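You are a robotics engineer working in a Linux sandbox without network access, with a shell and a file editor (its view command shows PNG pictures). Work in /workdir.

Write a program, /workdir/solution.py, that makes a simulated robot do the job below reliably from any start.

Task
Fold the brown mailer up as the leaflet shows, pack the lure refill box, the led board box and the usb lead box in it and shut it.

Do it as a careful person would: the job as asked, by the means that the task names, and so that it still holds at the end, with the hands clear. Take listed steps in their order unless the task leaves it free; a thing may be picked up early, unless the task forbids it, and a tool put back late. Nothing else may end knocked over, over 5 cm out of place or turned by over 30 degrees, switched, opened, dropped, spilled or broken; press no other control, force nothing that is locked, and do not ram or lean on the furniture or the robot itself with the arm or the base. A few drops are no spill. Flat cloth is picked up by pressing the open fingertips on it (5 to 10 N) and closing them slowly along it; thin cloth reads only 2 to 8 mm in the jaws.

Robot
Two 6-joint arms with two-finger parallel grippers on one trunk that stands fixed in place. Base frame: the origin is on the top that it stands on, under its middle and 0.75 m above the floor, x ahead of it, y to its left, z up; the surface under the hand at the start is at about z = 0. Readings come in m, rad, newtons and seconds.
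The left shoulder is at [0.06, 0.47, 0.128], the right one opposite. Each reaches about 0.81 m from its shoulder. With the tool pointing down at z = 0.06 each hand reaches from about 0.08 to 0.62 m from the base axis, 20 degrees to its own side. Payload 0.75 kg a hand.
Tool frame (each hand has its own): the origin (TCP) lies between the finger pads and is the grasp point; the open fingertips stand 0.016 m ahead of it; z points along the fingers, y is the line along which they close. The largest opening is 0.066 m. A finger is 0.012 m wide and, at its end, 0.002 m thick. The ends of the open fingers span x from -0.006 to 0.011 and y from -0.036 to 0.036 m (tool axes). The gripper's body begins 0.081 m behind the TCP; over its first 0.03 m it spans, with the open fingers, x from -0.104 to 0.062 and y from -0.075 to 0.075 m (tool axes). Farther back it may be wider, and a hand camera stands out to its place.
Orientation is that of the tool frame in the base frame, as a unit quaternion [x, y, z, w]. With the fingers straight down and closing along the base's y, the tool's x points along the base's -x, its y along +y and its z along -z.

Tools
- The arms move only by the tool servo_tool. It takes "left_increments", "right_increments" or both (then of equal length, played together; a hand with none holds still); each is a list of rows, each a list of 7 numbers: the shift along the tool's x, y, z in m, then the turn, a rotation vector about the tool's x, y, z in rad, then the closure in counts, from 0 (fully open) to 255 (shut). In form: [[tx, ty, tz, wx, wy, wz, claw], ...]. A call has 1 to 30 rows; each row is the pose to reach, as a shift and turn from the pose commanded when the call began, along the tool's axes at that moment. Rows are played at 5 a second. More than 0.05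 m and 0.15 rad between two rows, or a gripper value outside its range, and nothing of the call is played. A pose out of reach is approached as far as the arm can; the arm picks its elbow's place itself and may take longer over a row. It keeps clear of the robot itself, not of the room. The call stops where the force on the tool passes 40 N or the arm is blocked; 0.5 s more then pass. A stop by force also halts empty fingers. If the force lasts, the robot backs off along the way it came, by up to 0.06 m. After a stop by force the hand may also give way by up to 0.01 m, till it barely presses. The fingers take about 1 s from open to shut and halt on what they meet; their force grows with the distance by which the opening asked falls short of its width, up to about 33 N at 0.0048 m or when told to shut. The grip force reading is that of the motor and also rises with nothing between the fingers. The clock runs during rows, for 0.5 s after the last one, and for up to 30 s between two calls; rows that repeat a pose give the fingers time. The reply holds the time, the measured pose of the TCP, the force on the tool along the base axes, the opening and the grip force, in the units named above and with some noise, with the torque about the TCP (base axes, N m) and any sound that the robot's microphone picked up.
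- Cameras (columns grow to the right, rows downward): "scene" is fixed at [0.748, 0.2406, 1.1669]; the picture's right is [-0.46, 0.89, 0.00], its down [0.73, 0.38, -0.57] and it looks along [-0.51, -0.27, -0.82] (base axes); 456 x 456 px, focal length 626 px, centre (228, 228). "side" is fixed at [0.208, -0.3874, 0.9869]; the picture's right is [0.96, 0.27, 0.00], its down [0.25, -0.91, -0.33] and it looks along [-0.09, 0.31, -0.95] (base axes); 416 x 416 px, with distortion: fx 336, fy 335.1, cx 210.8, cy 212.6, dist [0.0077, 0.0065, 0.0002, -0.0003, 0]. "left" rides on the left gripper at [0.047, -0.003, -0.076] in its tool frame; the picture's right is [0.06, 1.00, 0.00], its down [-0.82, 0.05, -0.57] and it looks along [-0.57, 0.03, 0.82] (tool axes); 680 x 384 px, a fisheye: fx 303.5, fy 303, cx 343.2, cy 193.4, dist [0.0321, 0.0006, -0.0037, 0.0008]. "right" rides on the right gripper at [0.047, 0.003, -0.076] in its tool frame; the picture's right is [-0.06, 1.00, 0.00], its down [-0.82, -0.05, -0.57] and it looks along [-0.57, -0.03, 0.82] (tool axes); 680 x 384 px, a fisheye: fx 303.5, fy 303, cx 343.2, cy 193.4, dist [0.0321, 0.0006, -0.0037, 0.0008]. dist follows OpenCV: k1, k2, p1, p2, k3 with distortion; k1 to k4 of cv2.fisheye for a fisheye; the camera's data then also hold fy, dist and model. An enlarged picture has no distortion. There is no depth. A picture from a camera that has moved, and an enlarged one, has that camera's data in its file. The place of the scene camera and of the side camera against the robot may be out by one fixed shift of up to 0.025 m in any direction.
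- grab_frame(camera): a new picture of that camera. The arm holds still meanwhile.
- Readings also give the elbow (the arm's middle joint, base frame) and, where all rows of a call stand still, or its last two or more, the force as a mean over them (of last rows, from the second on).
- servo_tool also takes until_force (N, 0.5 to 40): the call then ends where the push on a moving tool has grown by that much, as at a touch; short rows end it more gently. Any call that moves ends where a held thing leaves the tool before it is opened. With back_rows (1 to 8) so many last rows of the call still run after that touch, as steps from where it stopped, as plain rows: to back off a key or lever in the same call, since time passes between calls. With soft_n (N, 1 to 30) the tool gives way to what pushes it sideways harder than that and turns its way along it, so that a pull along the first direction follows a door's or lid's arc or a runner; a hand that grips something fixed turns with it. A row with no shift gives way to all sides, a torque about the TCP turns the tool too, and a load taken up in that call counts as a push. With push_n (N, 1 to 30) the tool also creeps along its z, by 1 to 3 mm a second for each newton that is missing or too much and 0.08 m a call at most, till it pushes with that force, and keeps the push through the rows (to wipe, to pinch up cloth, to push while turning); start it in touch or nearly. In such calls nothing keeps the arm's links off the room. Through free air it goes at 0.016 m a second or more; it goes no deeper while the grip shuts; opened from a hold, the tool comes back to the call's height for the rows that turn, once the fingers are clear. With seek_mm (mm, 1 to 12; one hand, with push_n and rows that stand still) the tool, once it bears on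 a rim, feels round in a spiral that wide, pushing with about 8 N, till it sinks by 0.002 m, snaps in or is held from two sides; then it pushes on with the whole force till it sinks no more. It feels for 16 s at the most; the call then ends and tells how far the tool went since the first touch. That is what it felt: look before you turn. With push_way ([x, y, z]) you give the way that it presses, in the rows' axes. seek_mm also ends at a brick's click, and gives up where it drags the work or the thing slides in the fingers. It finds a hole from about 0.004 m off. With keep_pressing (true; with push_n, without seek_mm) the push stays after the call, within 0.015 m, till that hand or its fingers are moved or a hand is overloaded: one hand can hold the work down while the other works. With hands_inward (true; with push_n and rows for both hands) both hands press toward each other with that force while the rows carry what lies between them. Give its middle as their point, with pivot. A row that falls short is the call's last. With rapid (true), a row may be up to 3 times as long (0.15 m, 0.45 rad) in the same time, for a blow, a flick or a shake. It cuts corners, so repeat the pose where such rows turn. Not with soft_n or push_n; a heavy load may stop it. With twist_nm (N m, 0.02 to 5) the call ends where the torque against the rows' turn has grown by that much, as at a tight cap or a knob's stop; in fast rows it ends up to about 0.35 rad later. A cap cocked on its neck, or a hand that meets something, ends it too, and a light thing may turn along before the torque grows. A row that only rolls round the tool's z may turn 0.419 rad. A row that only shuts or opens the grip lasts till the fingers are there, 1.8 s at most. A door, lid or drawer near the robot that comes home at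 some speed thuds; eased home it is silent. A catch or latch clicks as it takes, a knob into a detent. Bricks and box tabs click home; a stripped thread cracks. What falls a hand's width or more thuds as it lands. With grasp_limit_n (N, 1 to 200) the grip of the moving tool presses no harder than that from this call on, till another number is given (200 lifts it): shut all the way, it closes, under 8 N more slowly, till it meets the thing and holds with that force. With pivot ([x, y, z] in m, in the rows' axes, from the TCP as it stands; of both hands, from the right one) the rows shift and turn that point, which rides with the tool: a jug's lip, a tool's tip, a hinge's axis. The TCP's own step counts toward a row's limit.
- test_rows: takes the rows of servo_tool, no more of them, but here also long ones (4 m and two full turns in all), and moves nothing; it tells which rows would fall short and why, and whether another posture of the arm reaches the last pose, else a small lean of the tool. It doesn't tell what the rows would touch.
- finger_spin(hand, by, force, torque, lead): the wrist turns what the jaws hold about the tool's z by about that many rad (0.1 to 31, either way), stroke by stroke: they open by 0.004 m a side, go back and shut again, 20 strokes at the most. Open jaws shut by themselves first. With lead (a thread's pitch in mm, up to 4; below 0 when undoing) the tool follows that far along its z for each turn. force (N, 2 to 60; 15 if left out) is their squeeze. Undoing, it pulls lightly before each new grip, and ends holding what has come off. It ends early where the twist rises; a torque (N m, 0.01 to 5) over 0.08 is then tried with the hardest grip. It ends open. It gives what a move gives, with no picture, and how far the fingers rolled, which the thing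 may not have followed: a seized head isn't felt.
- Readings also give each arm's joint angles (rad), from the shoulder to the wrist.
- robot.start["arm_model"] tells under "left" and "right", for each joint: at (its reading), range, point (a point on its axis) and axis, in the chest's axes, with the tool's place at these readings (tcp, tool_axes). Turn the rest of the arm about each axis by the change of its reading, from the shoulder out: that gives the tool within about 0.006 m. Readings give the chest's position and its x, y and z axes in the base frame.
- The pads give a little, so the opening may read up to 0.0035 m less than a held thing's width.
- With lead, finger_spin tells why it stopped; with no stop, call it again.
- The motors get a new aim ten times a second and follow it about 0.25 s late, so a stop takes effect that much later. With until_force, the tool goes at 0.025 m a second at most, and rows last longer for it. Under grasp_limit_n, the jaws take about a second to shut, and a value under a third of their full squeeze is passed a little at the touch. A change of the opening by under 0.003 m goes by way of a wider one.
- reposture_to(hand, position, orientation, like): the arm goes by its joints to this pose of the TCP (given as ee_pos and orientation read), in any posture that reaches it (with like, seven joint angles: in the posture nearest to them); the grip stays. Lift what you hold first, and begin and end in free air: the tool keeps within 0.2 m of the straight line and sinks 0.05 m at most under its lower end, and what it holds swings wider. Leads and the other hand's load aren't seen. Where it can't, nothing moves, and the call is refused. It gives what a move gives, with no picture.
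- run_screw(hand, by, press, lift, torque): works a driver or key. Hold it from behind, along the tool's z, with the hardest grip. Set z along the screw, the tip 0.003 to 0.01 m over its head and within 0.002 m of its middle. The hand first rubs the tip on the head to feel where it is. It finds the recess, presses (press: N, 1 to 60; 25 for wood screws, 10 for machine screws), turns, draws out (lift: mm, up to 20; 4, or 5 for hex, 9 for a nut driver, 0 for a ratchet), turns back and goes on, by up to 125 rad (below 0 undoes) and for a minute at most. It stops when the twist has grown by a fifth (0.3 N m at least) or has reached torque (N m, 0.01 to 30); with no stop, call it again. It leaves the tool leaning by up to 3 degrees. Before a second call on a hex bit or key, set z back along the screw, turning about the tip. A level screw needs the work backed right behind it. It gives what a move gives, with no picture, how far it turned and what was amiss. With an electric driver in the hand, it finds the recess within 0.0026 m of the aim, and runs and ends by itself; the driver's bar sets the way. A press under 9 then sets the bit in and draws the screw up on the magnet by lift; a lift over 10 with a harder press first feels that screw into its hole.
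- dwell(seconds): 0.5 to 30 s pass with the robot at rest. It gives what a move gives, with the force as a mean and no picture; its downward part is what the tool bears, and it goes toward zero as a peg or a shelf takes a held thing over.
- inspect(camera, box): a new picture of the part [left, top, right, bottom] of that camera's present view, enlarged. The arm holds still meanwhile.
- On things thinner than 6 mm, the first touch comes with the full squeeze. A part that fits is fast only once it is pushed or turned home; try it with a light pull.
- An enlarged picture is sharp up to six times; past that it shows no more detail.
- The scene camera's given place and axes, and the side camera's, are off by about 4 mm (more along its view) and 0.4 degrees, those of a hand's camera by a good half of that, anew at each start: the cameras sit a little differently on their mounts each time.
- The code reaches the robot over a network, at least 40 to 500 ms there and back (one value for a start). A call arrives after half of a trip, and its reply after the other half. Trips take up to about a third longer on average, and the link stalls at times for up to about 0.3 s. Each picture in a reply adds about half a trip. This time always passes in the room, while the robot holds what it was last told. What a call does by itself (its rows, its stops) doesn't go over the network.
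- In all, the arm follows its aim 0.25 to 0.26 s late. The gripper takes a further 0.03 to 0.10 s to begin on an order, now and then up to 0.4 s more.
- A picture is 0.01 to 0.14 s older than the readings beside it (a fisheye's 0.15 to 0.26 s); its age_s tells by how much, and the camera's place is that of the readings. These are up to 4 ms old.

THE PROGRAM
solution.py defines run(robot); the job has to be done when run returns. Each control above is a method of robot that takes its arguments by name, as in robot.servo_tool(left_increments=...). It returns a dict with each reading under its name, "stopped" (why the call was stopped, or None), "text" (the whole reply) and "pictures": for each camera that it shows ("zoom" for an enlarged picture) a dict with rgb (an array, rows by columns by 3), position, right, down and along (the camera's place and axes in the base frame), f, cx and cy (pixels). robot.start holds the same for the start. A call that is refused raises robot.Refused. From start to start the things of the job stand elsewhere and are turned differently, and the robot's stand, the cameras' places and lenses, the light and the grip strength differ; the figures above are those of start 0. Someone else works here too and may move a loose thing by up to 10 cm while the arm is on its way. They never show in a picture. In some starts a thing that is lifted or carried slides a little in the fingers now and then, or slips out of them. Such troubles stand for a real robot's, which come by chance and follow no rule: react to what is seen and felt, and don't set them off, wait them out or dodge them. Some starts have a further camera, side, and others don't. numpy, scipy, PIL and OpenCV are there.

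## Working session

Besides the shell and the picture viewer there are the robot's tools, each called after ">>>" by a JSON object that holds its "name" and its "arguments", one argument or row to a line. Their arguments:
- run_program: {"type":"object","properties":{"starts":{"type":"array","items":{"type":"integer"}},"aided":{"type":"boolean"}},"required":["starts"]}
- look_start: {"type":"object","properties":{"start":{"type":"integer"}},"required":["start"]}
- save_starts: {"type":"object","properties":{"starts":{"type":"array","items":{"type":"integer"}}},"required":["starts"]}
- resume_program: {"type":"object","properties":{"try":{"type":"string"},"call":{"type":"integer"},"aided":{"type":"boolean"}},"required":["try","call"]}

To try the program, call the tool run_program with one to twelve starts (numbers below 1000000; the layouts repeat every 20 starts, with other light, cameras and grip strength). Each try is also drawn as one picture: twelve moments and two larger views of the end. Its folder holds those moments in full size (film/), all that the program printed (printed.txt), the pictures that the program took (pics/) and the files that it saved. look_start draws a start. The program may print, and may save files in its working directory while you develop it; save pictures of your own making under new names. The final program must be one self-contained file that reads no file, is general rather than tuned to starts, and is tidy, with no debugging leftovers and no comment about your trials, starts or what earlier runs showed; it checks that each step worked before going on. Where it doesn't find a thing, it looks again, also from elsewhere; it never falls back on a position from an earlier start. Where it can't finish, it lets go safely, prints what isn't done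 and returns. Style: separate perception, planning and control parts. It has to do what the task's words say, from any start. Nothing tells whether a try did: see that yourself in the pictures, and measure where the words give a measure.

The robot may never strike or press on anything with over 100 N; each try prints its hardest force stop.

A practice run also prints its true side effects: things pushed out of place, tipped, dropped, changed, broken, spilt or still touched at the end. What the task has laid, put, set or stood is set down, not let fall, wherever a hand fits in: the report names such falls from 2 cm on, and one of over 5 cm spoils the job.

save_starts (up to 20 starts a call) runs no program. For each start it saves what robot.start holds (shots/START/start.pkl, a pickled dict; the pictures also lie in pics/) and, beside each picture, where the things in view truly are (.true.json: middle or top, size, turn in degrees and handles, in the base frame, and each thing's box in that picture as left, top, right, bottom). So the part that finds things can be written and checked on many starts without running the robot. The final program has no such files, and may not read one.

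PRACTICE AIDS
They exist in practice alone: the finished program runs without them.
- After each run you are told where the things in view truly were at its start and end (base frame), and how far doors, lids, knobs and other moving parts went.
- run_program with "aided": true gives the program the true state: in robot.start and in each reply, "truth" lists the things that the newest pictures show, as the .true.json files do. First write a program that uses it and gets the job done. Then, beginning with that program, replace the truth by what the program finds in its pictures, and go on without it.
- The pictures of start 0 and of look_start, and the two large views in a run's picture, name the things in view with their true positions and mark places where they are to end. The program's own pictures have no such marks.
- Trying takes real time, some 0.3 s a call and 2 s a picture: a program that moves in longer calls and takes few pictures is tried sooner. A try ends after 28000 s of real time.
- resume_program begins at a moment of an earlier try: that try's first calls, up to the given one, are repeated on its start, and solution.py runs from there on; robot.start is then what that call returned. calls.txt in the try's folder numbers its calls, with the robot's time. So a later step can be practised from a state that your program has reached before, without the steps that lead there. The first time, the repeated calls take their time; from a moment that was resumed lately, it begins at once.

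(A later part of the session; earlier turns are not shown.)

```bash
cd /workdir; cat src/a_geometry.py src/b_mailer.py src/c_robot.py
```

```text
"""Fold a roll-end mailer from its flat blank, pack three small boxes in it and shut it.

Lengths are in millimetres and angles in radians, unless a name or call says degrees.
Poses are 4 x 4 matrices in the robot's base frame.
"""
import functools
import heapq
import itertools
import re
from collections import Counter, namedtuple

import cv2
import numpy as np
from scipy import ndimage, optimize, sparse
from scipy.sparse import csgraph
from scipy.spatial.distance import cdist
from scipy.spatial.transform import Rotation


class Trouble(Exception):
    """A step did not go as it should."""


# ======================================================================================
# Geometry
# ======================================================================================

X, Y, Z = np.eye(3)
rad = np.radians


def vec(*values):
    return np.array(values, float)


def unit(v):
    v = np.asarray(v, float)
    return v / (np.linalg.norm(v, axis=-1, keepdims=True) + 1e-12)


def scaled(factors, vectors):
    return np.asarray(factors)[..., None] * vectors


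def ramp(values, zero, one):
    return np.clip((values - zero) / (one - zero), 0, 1)


def wrap(angle):
    return (angle + np.pi) % (2 * np.pi) - np.pi


def turn(rotvec):
    """Rotation matrix of a rotation vector."""
    return cv2.Rodrigues(np.asarray(rotvec, float))[0]


def rotvec(R):
    return Rotation.from_matrix(R[:3, :3]).as_rotvec()


def pose(R=np.eye(3), p=(0, 0, 0)):
    T = np.eye(4)
    T[:3, :3] = R
    T[:3, 3] = p
    return T


def planar(x, y, yaw):
    return pose(turn(Z * yaw), (x, y, 0))


def heading(T):
    return np.arctan2(T[1, 0], T[0, 0])


def inverse(T):
    return pose(T[:3, :3].T, -T[:3, :3].T @ T[:3, 3])


def apply(T, points):
    return np.asarray(points, float) @ T[:3, :3].T + T[:3, 3]


def about(point, axis, angle):
    """The motion that turns space about a line."""
    R = turn(np.asarray(axis) * angle)
    return pose(R, point - R @ point)


def nudged(T, step):
    """T shifted by step[:3] and turned about its own origin by step[3:], in base axes."""
    return pose(turn(step[3:]) @ T[:3, :3], T[:3, 3] + step[:3])


def blend(A, B, share):
    return nudged(A, share * difference(A, B))


def difference(A, B):
    return np.concatenate([B[:3, 3] - A[:3, 3], rotvec(B[:3, :3] @ A[:3, :3].T)])


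def axes(z, y):
    """Orientation with this z axis and its y axis as near to y as can be."""
    z = unit(z)
    y = unit(y - z * (y @ z))
    return np.column_stack([np.cross(y, z), y, z])


class Polygon:
    """A convex figure in the plane."""

    def __init__(self, points):
        self.outline = cv2.convexHull(np.array(points, np.float32))[:, 0].astype(float)
        sides = unit(np.roll(self.outline, -1, 0) - self.outline)
        self.normals = np.column_stack([sides[:, 1], -sides[:, 0]])
        self.offsets = np.sum(self.normals * self.outline, 1)

    def beyond(self, xy):
        """How far points lie outside it (negative inside)."""
        return (xy @ self.normals.T - self.offsets).max(-1)


# ======================================================================================
# The mailer: a tree of stiff panels joined by creases
# ======================================================================================
# Mailer frame: origin under the middle of the floor, x to the right, y toward the lid.

CARD = 3.0
FRONT_Y, BACK_Y, LID_Y, TUCK_Y, TUCK_END = -56.5, 56.5, 119.5, 229.1, 285.4
OUTER_X, TOP_X, INNER_X, INNER_END = 93.3, 156.5, 163.2, 223.7
EAR_X, EAR_END, WING_X, WING_END = 90.0, 142.0, 82.0, 135.8
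WALL = 63.0
SIDES = (-1, 1)


class Panel(Polygon):
    """A convex piece of card, given where it lies in the flat blank."""

    def __init__(self, parent, hinge, outward, outline):
        super().__init__(outline)
        self.parent = parent
        self.hinge = vec(*hinge, CARD / 2)
        self.outward = vec(*outward, 0)
        self.axis = np.cross(self.outward, Z)
        self.length = np.max((self.outline - hinge) @ outward)


def make_panels():
    def both_x(half):
        return half + [(-x, y) for x, y in half[::-1]]

    def both_y(half):
        return half + [(x, -y) for x, y in half[::-1]]

    panels = {
        "floor": Panel(None, (0, 0), (0, 1), both_x([(OUTER_X, FRONT_Y), (OUTER_X, BACK_Y)])),
        "front": Panel("floor", (0, FRONT_Y), (0, -1), both_x([(EAR_X, FRONT_Y), (EAR_X, FRONT_Y - WALL)])),
        "back": Panel("floor", (0, BACK_Y), (0, 1), both_x([(EAR_X, BACK_Y), (EAR_X, LID_Y)])),
        "lid": Panel("back", (0, LID_Y), (0, 1), both_x([(WING_X, LID_Y), (WING_X, TUCK_Y)])),
        "tuck": Panel("lid", (0, TUCK_Y), (0, 1), both_x(
            [(77.2, TUCK_Y), (77.2, 263.5), (75.5, 272), (70.7, 279), (63.5, 283.7), (55, TUCK_END)])),
    }
    ear = [(EAR_X, 60.3), (138, 60.3), (EAR_END, 64), (EAR_END, 101.5), (117.5, 115.5), (EAR_X, 117.3)]
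    wing = [(WING_X, 122), (90, 123), (98, 126.5), (109, 134), (118, 143), (127, 154), (WING_END, 168),
            (WING_END, 203), (WING_X, 221.5)]
    for s in SIDES:
        def add(name, parent, x, outline):
            panels[name, s] = Panel(parent, (s * x, 0), (s, 0), [(s * u, v) for u, v in outline])

        add("front ear", "front", EAR_X, [(x, -y) for x, y in ear])
        add("back ear", "back", EAR_X, ear)
        add("wing", "lid", WING_X, wing)
        add("outer", "floor", OUTER_X, both_y([(OUTER_X, 57.5), (TOP_X, 57.5)]))
        add("top", ("outer", s), TOP_X, both_y([(TOP_X, 53.7), (INNER_X, 53.7)]))
        add("inner", ("top", s), INNER_X, both_y([(INNER_X, 53.7), (INNER_END, 50.7)]))
    return panels


PANELS = make_panels()
NAMES = list(PANELS)
CREASES = NAMES[1:]


class Mailer:
    """Where the mailer stands and how far each crease is folded.

    While its back wall is only a little up, it may have tipped over onto that wall; folds["tipped"] tells so.
    """

    def __init__(self, place, folds=None):
        self.place = place
        self.folds = dict(folds or dict.fromkeys(CREASES, 0.0))

    def folded(self, changes):
        return Mailer(self.place, {**self.folds, **changes})

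    def moved(self, place):
        return Mailer(place, self.folds)

    def offset(self, other):
        """About how far the other stands from this one, at the floor's corners."""
        step = difference(self.place, other.place)
        return np.linalg.norm(step[:3]) + 100 * np.linalg.norm(step[3:])

    def frames(self):
        """For each panel, the motion from the flat blank to where it is now."""
        frames = {"floor": self.place}
        if self.folds.get("tipped"):
            frames["floor"] = self.place @ about(PANELS["back"].hinge, PANELS["back"].axis, -self.folds["back"])
        for name in CREASES:
            panel = PANELS[name]
            frames[name] = frames[panel.parent] @ about(panel.hinge, panel.axis, self.folds[name])
        return frames


# ======================================================================================
# The robot: kinematics and shape
# ======================================================================================

SHOULDERS = {"left": vec(60, 470, 128), "right": vec(60, -470, 128)}
OTHER = {"left": "right", "right": "left"}
UPPER_ARM, FOREARM, HAND, CROOK = 305.9, 300.0, 199.7, 0.1974
JOINT_LOW = vec(-2.2, -1.3, 0.38, -2.75, 0.22, -2.85)
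JOINT_HIGH = vec(2.2, 1.17, 2.85, 2.75, 2.1, 2.85)
OPEN, TIP, TIP_X = 66.0, 16.0, 1.7
CAMERA_AT, CAMERA_LOOKS = vec(47, 0, -76), vec(-0.57, 0, 0.82)


def spin(axis, angles):
    """A stack of rotations about the y (1) or z (2) axis."""
    i, j = (axis + 1) % 3, (axis + 2) % 3
    R = np.zeros(np.shape(angles) + (3, 3))
    R[..., axis, axis] = 1
    R[..., i, i] = R[..., j, j] = np.cos(angles)
    R[..., j, i] = np.sin(angles)
    R[..., i, j] = -R[..., j, i]
    return R


def stack_poses(R, p):
    T = np.zeros(np.broadcast_shapes(R.shape[:-2], p.shape[:-1]) + (4, 4))
    T[..., :3, :3], T[..., :3, 3], T[..., 3, 3] = R, p, 1
    return T


def links(q):
    """Tool pose, elbow, wrist and joint axes in the shoulder's frame, for any stack of joint angles."""
    q = np.moveaxis(np.asarray(q), -1, 0)
    waist = spin(2, q[0])
    elbow = UPPER_ARM * (waist @ spin(1, q[1] + CROOK))[..., 2]
    fore = waist @ spin(1, q[1] + q[2])
    wrist = elbow + FOREARM * fore[..., 2]
    rolled = fore @ spin(2, q[3])
    R = rolled @ spin(1, q[4]) @ spin(2, q[5])
    hinges = [waist[..., 2], waist[..., 1], waist[..., 1], fore[..., 2], rolled[..., 1], R[..., 2]]
    return stack_poses(R, wrist + HAND * R[..., 2]), elbow, wrist, hinges


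def solve_joints(T):
    """Joint angles for tool poses in the shoulder's frame; too far a pose gives a straight elbow."""
    w = T[..., :3, 3] - HAND * T[..., :3, 2]
    out = np.hypot(w[..., 0], w[..., 1])
    bend = np.arccos(np.clip((out ** 2 + w[..., 2] ** 2 - UPPER_ARM ** 2 - FOREARM ** 2)
                             / (2 * UPPER_ARM * FOREARM), -1, 1))
    lean = np.arctan2(out, w[..., 2]) - np.arctan2(FOREARM * np.sin(bend), UPPER_ARM + FOREARM * np.cos(bend))
    waist = np.arctan2(w[..., 1], w[..., 0])
    Q = np.swapaxes(spin(2, waist) @ spin(1, lean + bend), -1, -2) @ T[..., :3, :3]
    return np.stack([waist, lean - CROOK, bend + CROOK, np.arctan2(Q[..., 1, 2], Q[..., 0, 2]),
                     np.arccos(np.clip(Q[..., 2, 2], -1, 1)), np.arctan2(Q[..., 2, 1], -Q[..., 2, 0])], -1)


def joint_room(q):
    """How far the joint that is nearest to the end of its working range is from it."""
    return np.minimum(q - JOINT_LOW, JOINT_HIGH - q).min(-1)


class Chain:
    """One arm as it truly is: errors of the joints' zeros, of its base and of its camera's mount."""

    SPREAD = vec(.02, .015, .015, .08, .04, .05, 5, 5, 3, .007, .007, .002, 2.5, 2.5, 2.5, .005, .005, .005)

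    def __init__(self, side, errors=np.zeros(18)):
        self.side, self.errors = side, errors
        self.zeros = errors[:6]
        self.nominal = pose(p=SHOULDERS[side])
        self.base = nudged(self.nominal, errors[6:12])

    def tool(self, q):
        return self.base @ links(q)[0]

    def joints(self, T):
        return solve_joints(inverse(self.base) @ T)

    def camera(self, read_q, read_pose):
        """The true pose of the hand's camera, from the joints and camera pose as they were read."""
        mount = inverse(self.nominal @ links(read_q)[0]) @ read_pose
        return self.tool(read_q + self.zeros) @ nudged(mount, self.errors[12:])

    def spheres(self, q):
        """Centres of the balls that cover upper arm and forearm; their radii are ARM_RADII."""
        _, elbow, wrist, _ = links(q)
        shares = np.linspace(0.2, 1, 7)[:, None]
        elbow, wrist = elbow[..., None, :], wrist[..., None, :]
        return apply(self.base, np.concatenate([shares * elbow, elbow + shares * (wrist - elbow)], -2))


ARM_RADII = vec(55, 50, 45, 45, 55, 65, 65, 50, 45, 45, 45, 45, 45, 45)


class Frustum:
    """A convex piece of the hand between two rectangles (x from, x to, y from, y to, depth behind the tips)."""

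    def __init__(self, near, far):
        ends = [[(x, y, TIP - s) for x, y in ((x0, y0), (x1, y0), (x1, y1), (x0, y1))] for x0, x1, y0, y1, s in (near, far)]
        a, b = np.array(ends, float)
        self.corners = np.vstack([a, b])
        flanks = np.cross(b - a, np.roll(a, -1, 0) - a)
        self.normals = np.vstack([unit(flanks), Z, -Z])
        self.offsets = np.sum(self.normals * np.vstack([a, a[0], b[0]]), 1)
        rims = np.vstack([a, (a + np.roll(a, -1, 0)) / 2]), np.vstack([b, (b + np.roll(b, -1, 0)) / 2])
        self.skin = np.vstack([rims[0] + share * (rims[1] - rims[0]) for share in (0, 0.5, 1)])


FINGERS = [Frustum(*[(x0, x1, *sorted((0, s * y)), depth) for x0, x1, y, depth in ends])
           for s in (-1, 1) for ends in (((-4.3, 7.7, 2.3, 0), (-28, 30, 25, 60)), ((-28, 30, 25, 60), (-26, 26, 36, 97)))]
FINGER_SIDES = vec(-1, -1, 1, 1)
PALM = [Frustum((-24, 24, -75, 75, 95), (-28, 28, -60, 60, 140)),
        Frustum((-30, 30, -38, 38, 140), (-30, 30, -38, 38, 215)),
        Frustum((28, 64, -18, 18, 78), (20, 64, -18, 18, 125)),
        Frustum((-108, -55, -25, 25, 102), (-116, -28, -25, 25, 160))]
PIECES = FINGERS + PALM
PIECE_SLIDES = np.concatenate([FINGER_SIDES / 2, np.zeros(len(PALM))])[:, None] * Y
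PIECE_NORMALS = np.array([piece.normals for piece in PIECES])
PIECE_OFFSETS = np.array([piece.offsets for piece in PIECES])
PIECE_CORNERS = np.array([piece.corners for piece in PIECES])
PIECE_SKINS = np.array([piece.skin for piece in PIECES])


POLE_LOW, POLE_HIGH, POLE_RADIUS, FOOT_RADIUS = vec(0, 0, 95), vec(-240, 0, 800), 20.0, 47.0
BASE_RADIUS, PLATE_RADIUS = 72.0, 108.0


def piece_offsets(opening):
    return PIECE_OFFSETS + opening * np.sum(PIECE_NORMALS * PIECE_SLIDES[:, None], -1)


def hand_skin(T, opening):
    """Points on the hand's surface, by piece, for any stack of tool poses."""
    local = PIECE_SKINS + np.asarray(opening)[..., None, None, None] * PIECE_SLIDES[:, None]
    return local @ np.swapaxes(T[..., None, :3, :3], -1, -2) + T[..., None, None, :3, 3]


def hand_lows(T, opening):
    """The height of the lowest corner of each piece of the hand, for a row of tool poses."""
    return ((PIECE_CORNERS + opening * PIECE_SLIDES[:, None]) @ T[:, 2, :3].T).min(1).T + T[:, 2, 3:]


def hand_distances(T, opening, points):
    """For each piece of the hand and each point, about how far they are apart (negative inside)."""
    normals = PIECE_NORMALS @ T[:3, :3].T
    offsets = (piece_offsets(opening) + normals @ T[:3, 3]).astype(np.float32)
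    heights = normals.reshape(-1, 3).astype(np.float32) @ points.T.astype(np.float32)
    return (heights.reshape(*offsets.shape, -1) - offsets[..., None]).max(1)


class Body:
    """An arm in a row of postures."""

    def __init__(self, chain, q, openings):
        self.tools, self.balls = chain.tool(q), chain.spheres(q)
        self.openings = np.broadcast_to(openings, len(q))
        self.skins = hand_skin(self.tools, self.openings).reshape(len(q), -1, 3)

    def gaps(self, other):
        """For each posture, the gap to the other arm in its only one."""
        skin, balls = other.skins[0], other.balls[0]
        gaps = np.minimum.reduce([
            (cdist(self.balls.reshape(-1, 3), balls) - ARM_RADII).min(1).reshape(self.balls.shape[:2]) - ARM_RADII,
            cdist(self.balls.reshape(-1, 3), skin[::3]).min(1).reshape(self.balls.shape[:2]) - ARM_RADII]).min(1)
        coarse = self.skins[:, ::3]
        gaps = np.minimum(gaps, (cdist(coarse.reshape(-1, 3), balls) - ARM_RADII).reshape(len(gaps), -1).min(1))
        near = np.linalg.norm((self.tools - other.tools) @ vec(0, 0, -90, 1), axis=1) < 330
        for i in np.flatnonzero(near):
            gaps[i] = min(gaps[i], hand_distances(self.tools[i], self.openings[i], skin).min(),
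                          hand_distances(other.tools[0], other.openings[0], self.skins[i]).min())
        return gaps
```

```bash
cd /workdir; cat src/e_planning.py; cat src/e_tslides.py
```

```text
# ======================================================================================
# Planning
# ======================================================================================

NO_FORCE = np.zeros(3)
Key = namedtuple("Key", "tool opening force squeeze", defaults=(NO_FORCE, 0.0))


def dense(keys, stride, swivel):
    """The keys with more put between them, so that no step shifts or turns the tool by more than given."""
    out = [keys[0]]
    for a, b in zip(keys, keys[1:]):
        step = difference(a.tool, b.tool)
        count = int(np.ceil(max(np.linalg.norm(step[:3]) / stride, np.linalg.norm(step[3:]) / swivel,
                                np.linalg.norm(b.force - a.force) / 5, abs(b.opening - a.opening) / (5 if b.force.any() else 9), 1e-3)))
        for share in np.arange(1, count + 1) / count:
            out.append(Key(nudged(a.tool, share * step), *(u + share * (v - u) for u, v in zip(a[1:], b[1:]))))
    return out


def joint_path(waypoints, stride, swivel):
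    """Joint angles along straight lines in joint space, spaced by the tool's shift and turn."""
    out = [waypoints[0]]
    for a, b in zip(waypoints, waypoints[1:]):
        shares = np.linspace(0, 1, 41)
        T = links(a + shares[:, None] * (b - a))[0]
        shift = np.linalg.norm(np.diff(T[:, :3, 3], axis=0), axis=1)
        angle = np.arccos(np.clip((np.sum(T[1:, :3, :3] * T[:-1, :3, :3], (1, 2)) - 1) / 2, -1, 1))
        length = np.cumsum([0, *np.maximum(np.maximum(shift / stride, angle / swivel), np.abs(b - a).max() / 40 / 0.15)])
        count = max(1, int(np.ceil(length[-1])))
        out += [a + share * (b - a) for share in np.interp(np.arange(1, count + 1) / count * length[-1], length, shares)]
    return np.array(out)


def openings_along(path, first, last):
    """On a way through the air the jaws shut at once, but open only from halfway on."""
    return np.where(np.arange(len(path)) < len(path) // 2, min(first, last), last).astype(float)


def make_card_points(spacing=7.0):
    """Points that cover the blank, and the panel of each."""
    grid = np.stack(np.meshgrid(np.arange(-224, 225, spacing), np.arange(-119, 286, spacing)), -1).reshape(-1, 2)
    points, panels = [EDGES.point], [EDGES.panel]
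    for index, panel in enumerate(PANELS.values()):
        inside = np.vstack([grid[panel.beyond(grid) < -2], panel.outline])
        points.append(np.column_stack([inside, np.full(len(inside), CARD / 2)]))
        panels.append(np.full(len(inside), index))
    return np.vstack(points), np.concatenate(panels)


CARD_POINTS, CARD_PANELS = make_card_points()


def card_points(frames):
    T = np.array([frames[name] for name in NAMES])[CARD_PANELS]
    return np.einsum("nij,nj->ni", T[:, :3, :3], CARD_POINTS) + T[:, :3, 3]


def box_gap(points, half):
    excess = np.abs(points) - half
    return np.linalg.norm(np.maximum(excess, 0), axis=-1) + np.minimum(excess.max(-1), 0)


def post_gap(points, centre, radius, height):
    return np.maximum(np.linalg.norm(points[..., :2] - centre[:2], axis=-1) - radius, points[..., 2] - height)


class Room:
    """The things that stay where they are. Gaps are measured from any stack of points."""

    CELL, CORNER, CELLS = 6.0, vec(-300, -620, 3), (190, 207, 60)

    def __init__(self, blank, board, leaflet, hands):
        """The table is only trusted under the hands' first places and a little beyond what stands on it."""
        self.board, self.leaflet = board, leaflet
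        corners = vec((-1, -1, 0), (-1, 1, 0), (1, 1, 0), (1, -1, 0)) / 2
        feet = [apply(blank, EDGES.point), apply(board, corners * BOARD_SIZE), apply(leaflet, corners * LEAFLET_SIZE),
                0.93 * np.array(hands), *(shoulder + corners * 2 * BASE_RADIUS for shoulder in SHOULDERS.values())]
        self.table = Polygon(np.vstack(feet)[:, :2])
        self.table.offsets += 40

    @staticmethod
    def pole_gap(points):
        way = unit(POLE_HIGH - POLE_LOW)
        offset = points - POLE_LOW
        shaft = np.linalg.norm(offset - np.maximum(offset @ way, 0)[..., None] * way, axis=-1) - POLE_RADIUS
        return np.minimum(shaft, post_gap(points, POLE_LOW, FOOT_RADIUS, POLE_LOW[2]))

    @staticmethod
    def base_gap(points):
        points = np.concatenate([points[..., :1], np.abs(points[..., 1:2]), points[..., 2:]], -1)
        shoulder = SHOULDERS["left"]
        return np.minimum.reduce([post_gap(points, shoulder, BASE_RADIUS, 170), post_gap(points, shoulder, PLATE_RADIUS, 25),
                                  box_gap(points - (shoulder * vec(1, 1, 0) - 135 * X), vec(75, 55, 75))])

    def things_gap(self, points):
        local = apply(inverse(self.board), points)
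        board = np.minimum(box_gap(local, BOARD_SIZE * vec(0.5, 0.5, 1)), box_gap(local, vec(52, 128, 30)))
        local = apply(inverse(self.leaflet), points)
        slope = (local + LEAFLET_SIZE[1] / 2 * Y) @ unit(vec(0, -LEAFLET_SIZE[2], LEAFLET_RUN))
        return np.minimum(board, np.maximum(box_gap(local, LEAFLET_SIZE * vec(0.5, 0.5, 1)), slope) - 10)

    def gap(self, points):
        """The robot keeps some distance from itself, which counts as part of it."""
        return np.minimum(np.minimum(self.pole_gap(points), self.base_gap(points)) - 15, self.things_gap(points))

    def fields(self):
        """The gap on a grid, for a hand and for card. Card that lies flat passes under the robot's feet."""
        points = np.moveaxis(np.indices(self.CELLS, np.float32), 0, -1) * self.CELL + self.CORNER
        pole, base, things = (np.array([gap(layer) for layer in points], np.float32)
                              for gap in (self.pole_gap, self.base_gap, self.things_gap))
        for_hand = np.minimum(np.minimum(pole, base) - 15, things)
        pole[:, :, 0], base[:, :, 0] = np.inf, base[:, :, 0] + 45
        return {"hand": for_hand, "card": np.minimum(np.minimum(pole, base), things)}

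    def coarse_gap(self, points, of="hand"):
        cells = np.moveaxis((points - self.CORNER) / self.CELL + 0.5, -1, 0).astype(int)
        return self.fields[of].ravel()[np.ravel_multi_index(cells, self.CELLS, mode="clip")]

    def card_gap(self, places, points):
        """For a stack of places: how far these points of the mailer are from the fixed things."""
        points = points[np.unique(np.round(points / 22), axis=0, return_index=True)[1]]
        return np.concatenate([self.coarse_gap(points @ np.swapaxes(part[:, :3, :3], 1, 2) + part[:, None, :3, 3], "card").min(1)
                               for part in np.array_split(places, len(places) // 1000 + 1)])

    def support(self, places, spots):
        """For a stack of places: how far these spots of the mailer's plane lie within the table's rim."""
        xy = spots @ np.swapaxes(places[:, :2, :2], 1, 2) + places[:, None, :2, 3]
        return -self.table.beyond(xy).max(1)

    def arm_gap(self, chain, q, opening, coarse=False):
        """For a stack of postures: how far hand and arm are from the fixed things."""
        skin, balls = hand_skin(chain.tool(q), opening), chain.spheres(q)
        arm = np.minimum(np.minimum(self.pole_gap(balls) - 15, self.things_gap(balls)), balls[..., 2]) - ARM_RADII
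        return np.minimum((self.coarse_gap if coarse else self.gap)(skin).min((-1, -2)), arm.min(-1))


class Surroundings:
    """All that one arm has to keep clear of while it travels: room, table, card and the other arm."""

    def __init__(self, chain, room, card, other):
        self.chain, self.room, self.card, self.other = chain, room, card, other

    def gaps(self, path, opening):
        body = Body(self.chain, path, opening)
        gaps = np.minimum.reduce([self.room.arm_gap(self.chain, path, opening), body.skins[..., 2].min(1), body.gaps(self.other) - 32])
        for i, (T, opening, balls) in enumerate(zip(body.tools, body.openings, body.balls)):
            gaps[i] = min(gaps[i], hand_distances(T, opening, self.card).min(),
                          (cdist(self.card[::5], balls[6:]) - ARM_RADII[6:]).min())
        return gaps

    def passable(self, waypoints, openings, ends, clearance):
        """Whether the way keeps so far clear; near its ends it may be as tight as they are."""
        for stride in (70, 20):
            path = joint_path(waypoints, stride, stride / 200)
            travel = np.cumsum([0, *np.linalg.norm(np.diff(self.chain.tool(path)[:, :3, 3], axis=0), axis=1)])
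            needed = np.minimum(ends[0] + clearance / 170 * travel, ends[1] + clearance / 170 * (travel[-1] - travel)) - 3
            if np.any(self.gaps(path, openings_along(path, *openings)) < np.minimum(needed, clearance)):
                return False
        return True

    def route(self, start, goal, openings, clearance):
        """Waypoints in joint space from start to goal, or None."""
        ends = self.gaps(np.array([start, goal]), vec(min(openings), openings[1]))
        rng = np.random.default_rng(0)

        def drawn_off(q, up, back):
            T = self.chain.tool(q)
            return np.clip(self.chain.joints(nudged(T, vec(*(up * Z - back * T[:3, 2]), 0, 0, 0))), JOINT_LOW, JOINT_HIGH)

        def ways_out(q):
            tucked = q - vec(0, 0.45, -0.3, 0, 0, 0)
            return [[], [drawn_off(q, 60, 0)], [drawn_off(q, 30, 60)], [drawn_off(q, 150, 0)], [drawn_off(q, 90, 90)],
                    [drawn_off(q, 40, 30), np.clip(tucked, JOINT_LOW, JOINT_HIGH)]]

        options = [a + b[::-1] for a in ways_out(start) for b in ways_out(goal)]
        for _ in range(90):
            high = (start + goal) / 2 + rng.normal(0, [0.5, 0.2, 0.3, 0.4, 0.3, 0.5]) - vec(0, 0.6, 0, 0, 0, 0)
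            a, b = (ways_out(q)[rng.integers(6)] for q in (start, goal))
            options.append(a + [np.clip(high, JOINT_LOW, JOINT_HIGH)] + b[::-1])
        options = [[start, *vias, goal] for vias in options]
        for waypoints in sorted(options, key=lambda w: np.abs(np.diff(w, axis=0) * vec(2, 2, 2, 1, 1, 0.6)).max(1).sum()):
            if self.passable(waypoints, openings, ends, clearance):
                return waypoints[1:]
        return None


def viewpoints(chain, target, distances, tilts, count, rng):
    """Postures in which the hand's camera looks at the target."""
    azimuth, roll = rng.uniform(-np.pi, np.pi, (2, count))
    tilt = rad(rng.uniform(*tilts, count))
    camera = spin(2, azimuth) @ spin(1, np.pi - tilt) @ spin(2, roll)
    R = camera @ turn(Y * np.arctan2(-CAMERA_LOOKS[0], CAMERA_LOOKS[2]) * 0.75)
    eye = target - rng.uniform(*distances, (count, 1)) * camera[..., 2]
    q = chain.joints(stack_poses(R, eye - R @ CAMERA_AT))
    return q[joint_room(q) > 0.05]


class Slides:
    """All places to which the mailer can be slid, on a grid through where it stands.

    It is led by its front wall; while that is too low to be pinched, it is dragged by a fingertip and cannot be turned.
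    """

    STRIDE, TURNS, REGRIP = 20.0, 36, 400.0

    def __init__(self, shape, place, chains, room):
        self.chains, self.room = chains, room
        xs, ys = (np.arange(low, high, self.STRIDE) + (at - low) % self.STRIDE
                  for at, low, high in zip(place[:2, 3], (0, -330), (480, 330)))
        x, y, yaw = np.meshgrid(xs, ys, heading(place) + np.arange(self.TURNS) * 2 * np.pi / self.TURNS, indexing="ij")
        self.places = stack_poses(spin(2, yaw), np.stack([x, y, 0 * x], -1)).reshape(-1, 4, 4)
        start = np.abs(self.places - place).sum((1, 2)).argmin()
        gaps = room.card_gap(self.places, card_points(shape.frames))
        support = room.support(self.places, PANELS["floor"].outline)
        free = np.flatnonzero((gaps >= min(gaps[start] - 3, 12)) & (support >= min(support[start] - 3, 0)))
        self.dragged = shape.degrees("front") < 44
        if self.dragged:
            self.strokes = presses(shape, (-40, 40), [20], 9, [0], range(0, 360, 120))
        else:
            self.strokes = pinches(shape, "front", (-40, 40), [], (-30, 0, 30))
        self.grips = list(itertools.product(chains, filter(self.strokes.sound, range(len(self.strokes.ways)))))
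        nodes = np.full((len(self.grips) + 1, x.size), -1)
        nodes[-1, free] = 0
        for layer, (side, index) in zip(nodes, self.grips):
            q = chains[side].joints(self.places[free] @ self.strokes.tools[index, [0, 2], None])
            able = np.flatnonzero(joint_room(q).min(0) > 0.04)
            layer[free[able[room.arm_gap(chains[side], q[1, able], 30.0, coarse=True) > 10]]] = 0
        self.layers, self.cells = np.nonzero(nodes == 0)
        nodes[self.layers, self.cells] = np.arange(len(self.cells))
        self.resting = nodes[-1]
        graph = self.graph(nodes.reshape(-1, *x.shape), 1 + 2 * ramp(gaps, 35, 10))
        self.lengths, self.before = csgraph.dijkstra(graph, directed=False, indices=self.resting[start], return_predecessors=True)

    def graph(self, nodes, tightness):
        """Edges between neighbouring places under one grip, and from each grip to the mailer at rest."""
        held, edges = nodes[:-1], []
        steps = list(itertools.product((-1, 0, 1), (-1, 0, 1), [0] if self.dragged else (-1, 0, 1)))
        for step in steps[len(steps) // 2 + 1:]:
            padded = np.pad(held, ((0, 0), (1, 1), (1, 1), (0, 0)), constant_values=-1)
            edges.append((np.roll(padded, step, (1, 2, 3))[:, 1:-1, 1:-1], self.STRIDE * np.linalg.norm(step)))
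        costs = vec(*(self.REGRIP / 2 + 100 * self.strokes.costs[index] for _, index in self.grips))[:, None, None, None]
        edges.append((np.broadcast_to(nodes[-1], held.shape), costs))
        a, b, weights = [], [], []
        for neighbours, cost in edges:
            linked = (held >= 0) & (neighbours >= 0)
            a.append(held[linked])
            b.append(neighbours[linked])
            weights.append(np.broadcast_to(cost, held.shape)[linked] * tightness[self.cells[a[-1]]])
        return sparse.csr_matrix((np.concatenate(weights), (np.concatenate(a), np.concatenate(b))), (len(self.cells),) * 2)

    def toward(self, step, limit):
        """The first grip and its row of places on the way to where the step costs less than the limit, or None."""
        cells = np.flatnonzero(self.resting >= 0)
        cells = cells[np.isfinite(self.lengths[self.resting[cells]]) & (self.lengths[self.resting[cells]] > 0)]
        cells = cells[step.room_left(self.room, self.places[cells]) > 12]
        cells = np.random.default_rng(0).permutation(cells)[:3000]
        if not len(cells):
            return None
        efforts = self.lengths[self.resting[cells]] / 900
        hopes = step.promise(self.chains, self.places[cells]) + efforts
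        found = []
        for _ in range(40):
            i = hopes.argmin()
            if not np.isfinite(hopes[i]) or len(found) == 4:
                break
            place = self.places[cells[i]]
            plan = step.choose(self.chains, self.room, place, margin=6)
            if plan and plan.cost < limit:
                found.append((plan.cost + efforts[i], cells[i]))
            apart = np.linalg.norm((self.places[cells] - place)[:, :2] @ np.diag([140, 0, 0, 1.0]), axis=(1, 2))
            hopes = np.where(apart < 40, np.inf, hopes + 0.5 * ramp(apart, 130, 40) * (plan is None))
        if not found:
            return None
        way = [self.resting[min(found)[1]]]
        while self.before[way[-1]] >= 0:
            way.append(self.before[way[-1]])
        way = list(itertools.takewhile(lambda node: self.layers[node] < len(self.grips), way[-2::-1]))
        (side, index), places = self.grips[self.layers[way[0]]], self.places[self.cells[way]]
        return Choice(0, side, self.strokes, index, self.chains[side].joints(places[0] @ self.strokes.tools[index])), places
```

```bash
cd /workdir; sed -n 1,330p src/e_strokes.py
```

```text
# ---- Strokes: what a hand does to the mailer, laid out in the mailer's own frame ----

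TUCKED, SHOVE = 66, 14


class Shape:
    """The mailer folded in some way, in its own frame."""

    def __init__(self, folds, place=np.eye(4)):
        self.folds, self.place = folds, place
        self.frames = Mailer(place, folds).frames()

    def degrees(self, name):
        return float(np.degrees(self.folds[name]))

    def but(self, changes):
        """The same with some creases at other angles, given in degrees."""
        return Shape({**self.folds, **{name: rad(angle) for name, angle in changes.items()}}, self.place)

    def rocked(self, s, degrees):
        """The same tilted so that side s goes up, with its lowest point just off the table."""
        tilt = pose(turn(-s * rad(degrees) * Y))
        return Shape(self.folds, pose(p=(5 - apply(tilt, card_points(self.frames))[:, 2].min()) * Z) @ tilt)

    def toward(self, changes, count):
        """The shapes on the way from this one to those changes."""
        return [self.but({name: (1 - share) * self.degrees(name) + share * angle for name, angle in changes.items()})
                for share in np.linspace(0, 1, count)]

    def at(self, name, reach, along, depth=0.0):
        """Points given from a panel's hinge: toward its end, along the hinge, and off its middle plane (inward)."""
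        panel = PANELS[name]
        return apply(self.frames[name], panel.hinge + scaled(reach, panel.outward) + scaled(along, panel.axis) + scaled(depth, Z))

    def way(self, name, direction):
        return self.frames[name][:3, :3] @ direction

    def cloud(self):
        """Points on the card and their panels; of what lies flat only a few, sunk out of the fingertips' way."""
        points = card_points(self.frames)
        raised = points[:, 2] > 6
        return (np.vstack([points[raised], points[~raised][::40] - 9 * Z]),
                np.append(CARD_PANELS[raised], CARD_PANELS[~raised][::40]))

    def behind(self, names, R, reach, along, opening=0.0, finger=0, gap=0.0):
        """Where a fingertip is when it just touches the first panel's outer face there, or its flank any of the panels."""
        normal, spot = self.way(names[0], Z), self.at(names[0], reach, along, -CARD / 2)
        rim = np.vstack([apply(self.frames[name], EDGES.point[EDGES.panel == NAMES.index(name)] - CARD / 2 * Z) for name in names])
        local = ((rim - spot[..., None, :]) @ R + finger_end(opening, finger)[..., None, :]).astype(np.float32)
        depth = tip_extent(R, normal)
        for normals, offsets in list(zip(PIECE_NORMALS, piece_offsets(opening)))[:len(FINGERS):2]:
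            slope = (normal @ R @ normals.T).astype(np.float32).T[..., None] + 1e-9
            passes = (offsets.astype(np.float32)[:, None, None] - np.moveaxis(local @ normals.T.astype(np.float32), -1, 0)) / slope
            enters, leaves = np.where(slope < 0, passes, -np.inf).max(0), np.where(slope > 0, passes, np.inf).min(0)
            depth = np.maximum(depth, np.where(enters < leaves, leaves, 0).max(-1))
        return spot - scaled(depth + gap, normal)


Phase = namedtuple("Phase", "leg shape opening force squeeze touching")


class Strokes:
    """Many ways to do one thing: the phases are common to all, the tool's poses differ."""

    MARGINS = vec(*[2] * len(FINGERS), *[8] * len(PALM))

    def __init__(self, touches, ways, costs, grip=(200, 200), wait=0):
        """grip limits the jaws' force as they take hold, and afterward; wait is how many seconds the crease is held."""
        self.touches, self.ways, self.costs = np.array([name in touches for name in NAMES]), ways, costs
        self.grip, self.wait = grip, wait
        self.phases, self.poses, self.verdicts = [], [], {}

    def add(self, leg, shape, R, point, opening, finger=0, force=NO_FORCE, squeeze=0.0, touching=True):
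        """A phase with the end of one finger's pad (finger -1 or 1, 0 for between both) at the point."""
        self.poses.append(stack_poses(R, point - (R @ finger_end(opening, finger)[..., None])[..., 0]))
        self.phases.append(Phase(leg, shape, opening, force, squeeze, touching))

    def tools(self):
        return np.stack(self.poses, 1)

    def openings(self):
        return vec(*(phase.opening for phase in self.phases))

    def above_table(self):
        lows = np.min([hand_lows(tools, phase.opening) for tools, phase in zip(self.poses, self.phases)], 0)
        return (lows[:, :len(FINGERS)].min(1) > -2.5) & (lows[:, len(FINGERS):].min(1) > 8)

    def clears(self, index, cloud=None):
        """Whether the hand keeps off all card but what its fingers are to touch; while it holds, off the card in the cloud."""
        for i, (tool, phase) in list(enumerate(zip(self.tools[index], self.phases)))[::-1]:
            points, panels = cloud if cloud and i >= self.holding[0] else phase.shape.cloud
            gaps = hand_distances(tool, phase.opening, points)
            if phase.touching:
                gaps[:len(FINGERS), self.touches[panels]] = np.inf
            if (gaps.min(1) < self.MARGINS).any():
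                return False
        return True

    def sound(self, index):
        if index not in self.verdicts:
            self.verdicts[index] = self.above_table[index] and self.clears(index)
        return self.verdicts[index]

    def swept(self, count=None):
        """The card in all shapes that it takes during the first so many phases."""
        clouds = [shape.cloud for shape in {id(phase.shape): phase.shape for phase in self.phases[:count]}.values()]
        points, panels = (np.concatenate(part) for part in zip(*clouds))
        kept = np.unique(np.round(points / 7) @ vec(1, 1e3, 1e6), return_index=True)[1]
        return points[kept], panels[kept]

    def holding(self):
        """The phase in which a holding hand stays while the other works."""
        return [max(i for i, phase in enumerate(self.phases) if phase.leg in ("grip", "down", "shift"))]

    def shape_after(self, leg):
        return [phase.shape for phase in self.phases if phase.leg == leg][-1]

    def keys(self, index, place, *legs):
        return [Key(place @ tool, phase.opening, place[:3, :3] @ phase.force, phase.squeeze)
                for tool, phase in zip(self.tools[index], self.phases) if phase.leg in legs]


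def combinations(**options):
    """All combinations of the options, as a record array."""
    return np.rec.fromarrays([grid.ravel() for grid in np.meshgrid(*options.values())], names=list(options))


def finger_end(opening, finger):
    return vec(TIP_X, 0, TIP) + scaled(finger * opening / 2, Y)


def leaning(outward, out, aside, flip):
    """Tools that close along `outward` and lean that way by `out` and along the crease by `aside` degrees."""
    out, aside = rad(out), rad(aside)
    up = scaled(np.cos(aside), scaled(np.cos(out), Z) + scaled(np.sin(out), outward)) + scaled(np.sin(aside), np.cross(outward, Z))
    closing = scaled(flip, scaled(np.cos(out), outward) - scaled(np.sin(out), Z))
    return np.stack([np.cross(up, closing), closing, -up], -1)


def pointing(azimuth, lean, roll):
    """Tools whose hand leans toward the azimuth; all in degrees."""
    return spin(2, rad(azimuth)) @ spin(1, rad(lean)) @ spin(2, rad(roll)) @ np.diag([-1.0, 1, -1])


def tip_extent(R, direction):
    """How far the shut fingers' end stands out from its middle in a direction."""
    return np.abs(direction @ R) @ vec(6, 2.3, 0)


def settled(degrees):
    """About where a crease comes to rest after being folded so far."""
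    return max(0.62 * degrees - 8, 0)


def stand_on(strokes, shape, R, anvil, opening, height, press):
    """The phases in which the inner fingertip comes straight down on the card from a height."""
    inner = -strokes.ways.flip
    strokes.add("hover", shape, R, anvil + height * Z, opening, inner)
    strokes.add("near", shape, R, anvil + 4 * Z, opening, inner)
    strokes.add("set", shape, R, anvil, opening, inner, press / 5)
    strokes.add("set", shape, R, anvil, opening, inner, press)


def feel_for_edge(strokes, shape, outward, R, anvil, opening, press):
    """The same for flat card: the outer fingertip slides over the table till it shoves the card's edge along."""
    ways = strokes.ways
    steep, edge = leaning(outward, 9, ways.aside, ways.flip), anvil + (opening + SHOVE) * outward - CARD * Z
    for leg, beyond, height, force in (("hover", 12, 16, 0), ("near", 12, 4, 0), ("set", 12, 0, 3), ("set", 0, 0, 3), ("set", -SHOVE, 0, 3)):
        strokes.add(leg, shape, steep, edge + beyond * outward + height * Z, opening, ways.flip, -force * Z)
    strokes.add("set", shape, R, anvil, opening, -ways.flip, press / 3)
    strokes.add("set", shape, R, anvil, opening, -ways.flip, press)


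def on_card(panel, ways, reach):
    """Where a fingertip stands on the flat card, so far from a panel's hinge."""
    return panel.hinge + scaled(ways.along, panel.axis) + reach * panel.outward + scaled(CARD / 2 + 6 * np.abs(np.sin(rad(ways.aside))), Z)


Pry = namedtuple("Pry", "tilt first_grip eased grip press")


def scissors(shape, name, places, lean, pry):
    """One fingertip stands on a panel's crease while the other grips its end; then the hand rolls over.

    A flat panel is taken gently, and never gripped so hard that the inner finger would slide on the card.
    A panel that already stands steeply slides up the finger as the jaws shut, till it is pinched.
    """
    panel, start, press = PANELS[name], shape.degrees(name), -pry.press * Z
    length, flat, steep = panel.length, start < 6, start > 32
    seat = length - OPEN if flat else max(length * np.cos(rad(start)) - 59.5, -0.8)
    after = shape.but({name: settled(lean + (78 if steep else start))})

    def span(lead):
        return max(length * (np.cos(rad(lead)) - 0.15 * np.sin(rad(lead)) * (not flat)) - seat, 2)

    def add(leg, angle):
        lead = start + (90 - start) * steep * angle / lean
        turned, rolled = shape.but({name: lead + angle}), turn(panel.axis * rad(angle)) @ R
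        point = anvil + 2.3 * np.sin(rad(angle)) * Z
        strokes.add(leg, turned, rolled, point, span(lead), inner, press, 12)
        return turned, rolled, point, span(lead)

    ways = combinations(along=places, aside=(-32, -16, 0, 16, 32), flip=(-1, 1))
    strokes = Strokes([name, panel.parent], ways, np.abs(ways.aside) / 40, grip=(pry.first_grip, pry.grip))
    R, inner = leaning(panel.outward, pry.tilt, ways.aside, ways.flip), -ways.flip
    anvil = on_card(panel, ways, seat - SHOVE * flat)
    if flat:
        feel_for_edge(strokes, shape, panel.outward, R, anvil, span(0), press)
        for angle in np.zeros(4):
            add("grip", angle)
        for angle in np.linspace(0, pry.eased, 4)[1:]:
            add("raise", angle)
        for angle in (pry.eased, pry.eased, 8, 12, 17, 24):
            add("fold", angle)
    else:
        stand_on(strokes, shape, R, anvil, min(span(start) + 22, 65), 14 + length * np.sin(rad(start)), press)
        add("grip", 0)
        add("fold", lean / 3)
    add("fold", lean * 2 / 3)
    turned, R, point, opening = add("fold", lean)
    strokes.add("open", turned, R, point, opening, inner, press / 3)
    strokes.add("open", turned, R, point, OPEN, inner, press / 3)
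    strokes.add("leave", after, R, point + 3 * Z, OPEN, inner)
    strokes.add("leave", after, R, point + 10 * Z - (50 if steep else 25) * R[..., 2], OPEN, inner)
    return strokes


def cracks(shape, name, places, angle):
    """Like a nutcracker: one fingertip stands well inside a raised wall, the other presses the wall down toward it."""
    panel, start, press, lean = PANELS[name], shape.degrees(name), -15 * Z, 32
    inside = min(58 - panel.length * np.cos(rad(start)), 44)
    ways = combinations(along=places, aside=(-32, -16, 0, 16, 32), flip=(-1, 1))
    strokes = Strokes([name, panel.parent], ways, np.abs(ways.aside) / 40, wait=10)
    after = shape.but({name: settled(angle) + 2})

    def span(wall, hand):
        wall, between = rad(wall), rad(wall - hand)
        at_tip = (inside * np.sin(wall) + CARD / 2) / np.sin(between)
        at_end = inside * np.cos(rad(hand)) + panel.length * (np.cos(between) - 0.14 * np.sin(between))
        return min(max(at_tip, at_end), 65)

    def add(leg, shape, hand, opening, **more):
        strokes.add(leg, shape, leaning(panel.outward, -hand, ways.aside, ways.flip), anvil, opening, -ways.flip, **more)

    anvil = on_card(panel, ways, -inside)
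    stand_on(strokes, shape, leaning(panel.outward, 0, ways.aside, ways.flip), anvil, 65, 77, press)
    for wall, hand in ((max(start, 85), lean / 2), (100, lean), (125, lean), (angle, lean)):
        add("fold", shape.but({name: wall}), hand, span(wall, hand), force=press, squeeze=3.0 * (wall > 100))
    add("open", shape.but({name: 125}), lean, span(125, lean), force=press / 2)
    add("open", after, lean, 65, force=press / 4)
    add("leave", after, 10, 65, force=press / 8)
    anvil = anvil + 75 * Z
    add("leave", after, 10, 65)
    return strokes


def pinches(shape, name, places, course, asides=range(-45, 46, 15)):
    """Pinch a panel's end and lead it through a course of legs, shapes and forces."""
    panel, depth, wide = PANELS[name], 20, 26.0
    ways = combinations(along=places, aside=asides, flip=(-1, 1))
    strokes = Strokes([name], ways, np.abs(ways.aside) / 60)
    held, reach = leaning(panel.outward, 90, ways.aside, ways.flip), panel.length - depth
    R, spot = shape.way(name, held), shape.at(name, reach, ways.along)
    strokes.add("hover", shape, R, spot - scaled(depth - 2 + 26 / np.cos(rad(ways.aside)), R[..., 2]), wide, touching=False)
    strokes.add("near", shape, R, spot, wide)
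    for leg, led, force in [("grip", shape, NO_FORCE), *course]:
        R, spot = led.way(name, held), led.at(name, reach, ways.along)
        strokes.add(leg, led, R, spot, CARD, force=force, squeeze=9)
    strokes.add("open", led, R, spot, wide + 10)
    strokes.add("leave", led, R, spot - 45 * R[..., 2], wide + 10)
    return strokes


def then_straddle(strokes, shape, push):
    """Go on from pinches of the front wall: the outer finger stays against it, and the inner comes down on the floor."""
    del strokes.phases[-2:], strokes.poses[-2:]
    ways = strokes.ways
    R, anvil = leaning(-Y, 0, ways.aside, ways.flip), on_card(PANELS["front"], ways, -61)
    for leg, ahead, height, share in (("shift", 4, 40, 0), ("shift", 1, 8, 0), ("shift", 0, 0, 0.3), ("shift", 0, 0, 1),
                                      ("leave", 3, 5, 0), ("leave", 14, 40, 0), ("leave", 14, 80, 0)):
        strokes.add(leg, shape, R, anvil - ahead * Y - scaled(height / -R[:, 2, 2], R[..., 2]), OPEN, -ways.flip, -share * push * Z)
    return strokes


def slip_under(strokes, shape, R, tip, aside):
    """The phases in which the shut fingers come down beside flat card, and go in under it once it is rocked up."""
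    strokes.add("hover", shape, R, tip + 1.25 * aside + 20 * Z, 0, touching=False)
    strokes.add("near", shape, R, tip + aside, 0, touching=False)


def pushes(shape, crease, angle, names, spots, leans, wait=0, lifted=None, follows=(0, 0.25, 0.5), gives=0, rest=None, push=0):
    """Fold a crease to an angle by pushing on the first of the named panels from behind with the shut fingers.

    spots gives the fingertips' place on the panel (reach, along) for angles of the crease.
    Where the panel lies flat, lifted is the shape in which it rests on the fingers at first.
    The hand turns along with the panel by one of the shares in follows; the panel's parent gives by some degrees.
    Over the last stretch the arm adds a push of so many newtons.
    """
    first, name, parent = lifted or shape, names[0], PANELS[crease].parent
    start, hinge = first.degrees(crease), shape.way(crease, PANELS[crease].axis)
    way, after = first.toward({crease: angle}, 8), shape.but({crease: rest or max(settled(angle - 6), start)})
    if gives:
        way = [pushed.but({parent: shape.degrees(parent) + gives * np.cos(pushed.folds[crease])}) for pushed in way]
        after = after.but({parent: min(shape.degrees(parent), 76)})
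    ways = combinations(azimuth=range(0, 360, 15), lean=leans, roll=range(0, 360, 45), follow=follows, rise=(0, 20)[:1 + bool(gives)])

    def turned(pushed):
        share = (pushed.degrees(crease) - start) / (angle - start)
        follow = Rotation.from_rotvec(scaled(ways.follow * share * rad(angle - start), hinge)).as_matrix()
        return follow @ pointing(ways.azimuth, ways.lean - ways.rise * max(share, 0) ** 2, ways.roll)

    def spot(pushed):
        return [np.interp(pushed.degrees(crease), list(spots), part) for part in zip(*spots.values())]

    fingers = np.array([turned(pushed)[..., 2] for pushed in way])
    facing = np.array([z @ pushed.way(name, Z) for z, pushed in zip(fingers, way)])
    outward = np.sign(spot(first)[1]) * shape.way(name, PANELS[name].axis)
    from_side = fingers[0] @ outward < -0.45 if len(names) > 1 else True
    apt = from_side & (facing.min(0) > (-0.45 if len(names) > 1 else -0.3)) & (facing[-1] > -0.25) & (fingers.max(0)[:, 2] < -0.2)
    ways, facing = ways[apt], facing[[0, -1]][:, apt]
    strokes = Strokes([*names, crease], ways, ways.lean / 200 + ways.follow / 4 + 0.5 * ramp(facing, 0.2, -0.45).sum(0), wait=wait)

    def tips(pushed, gap=0.0):
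```

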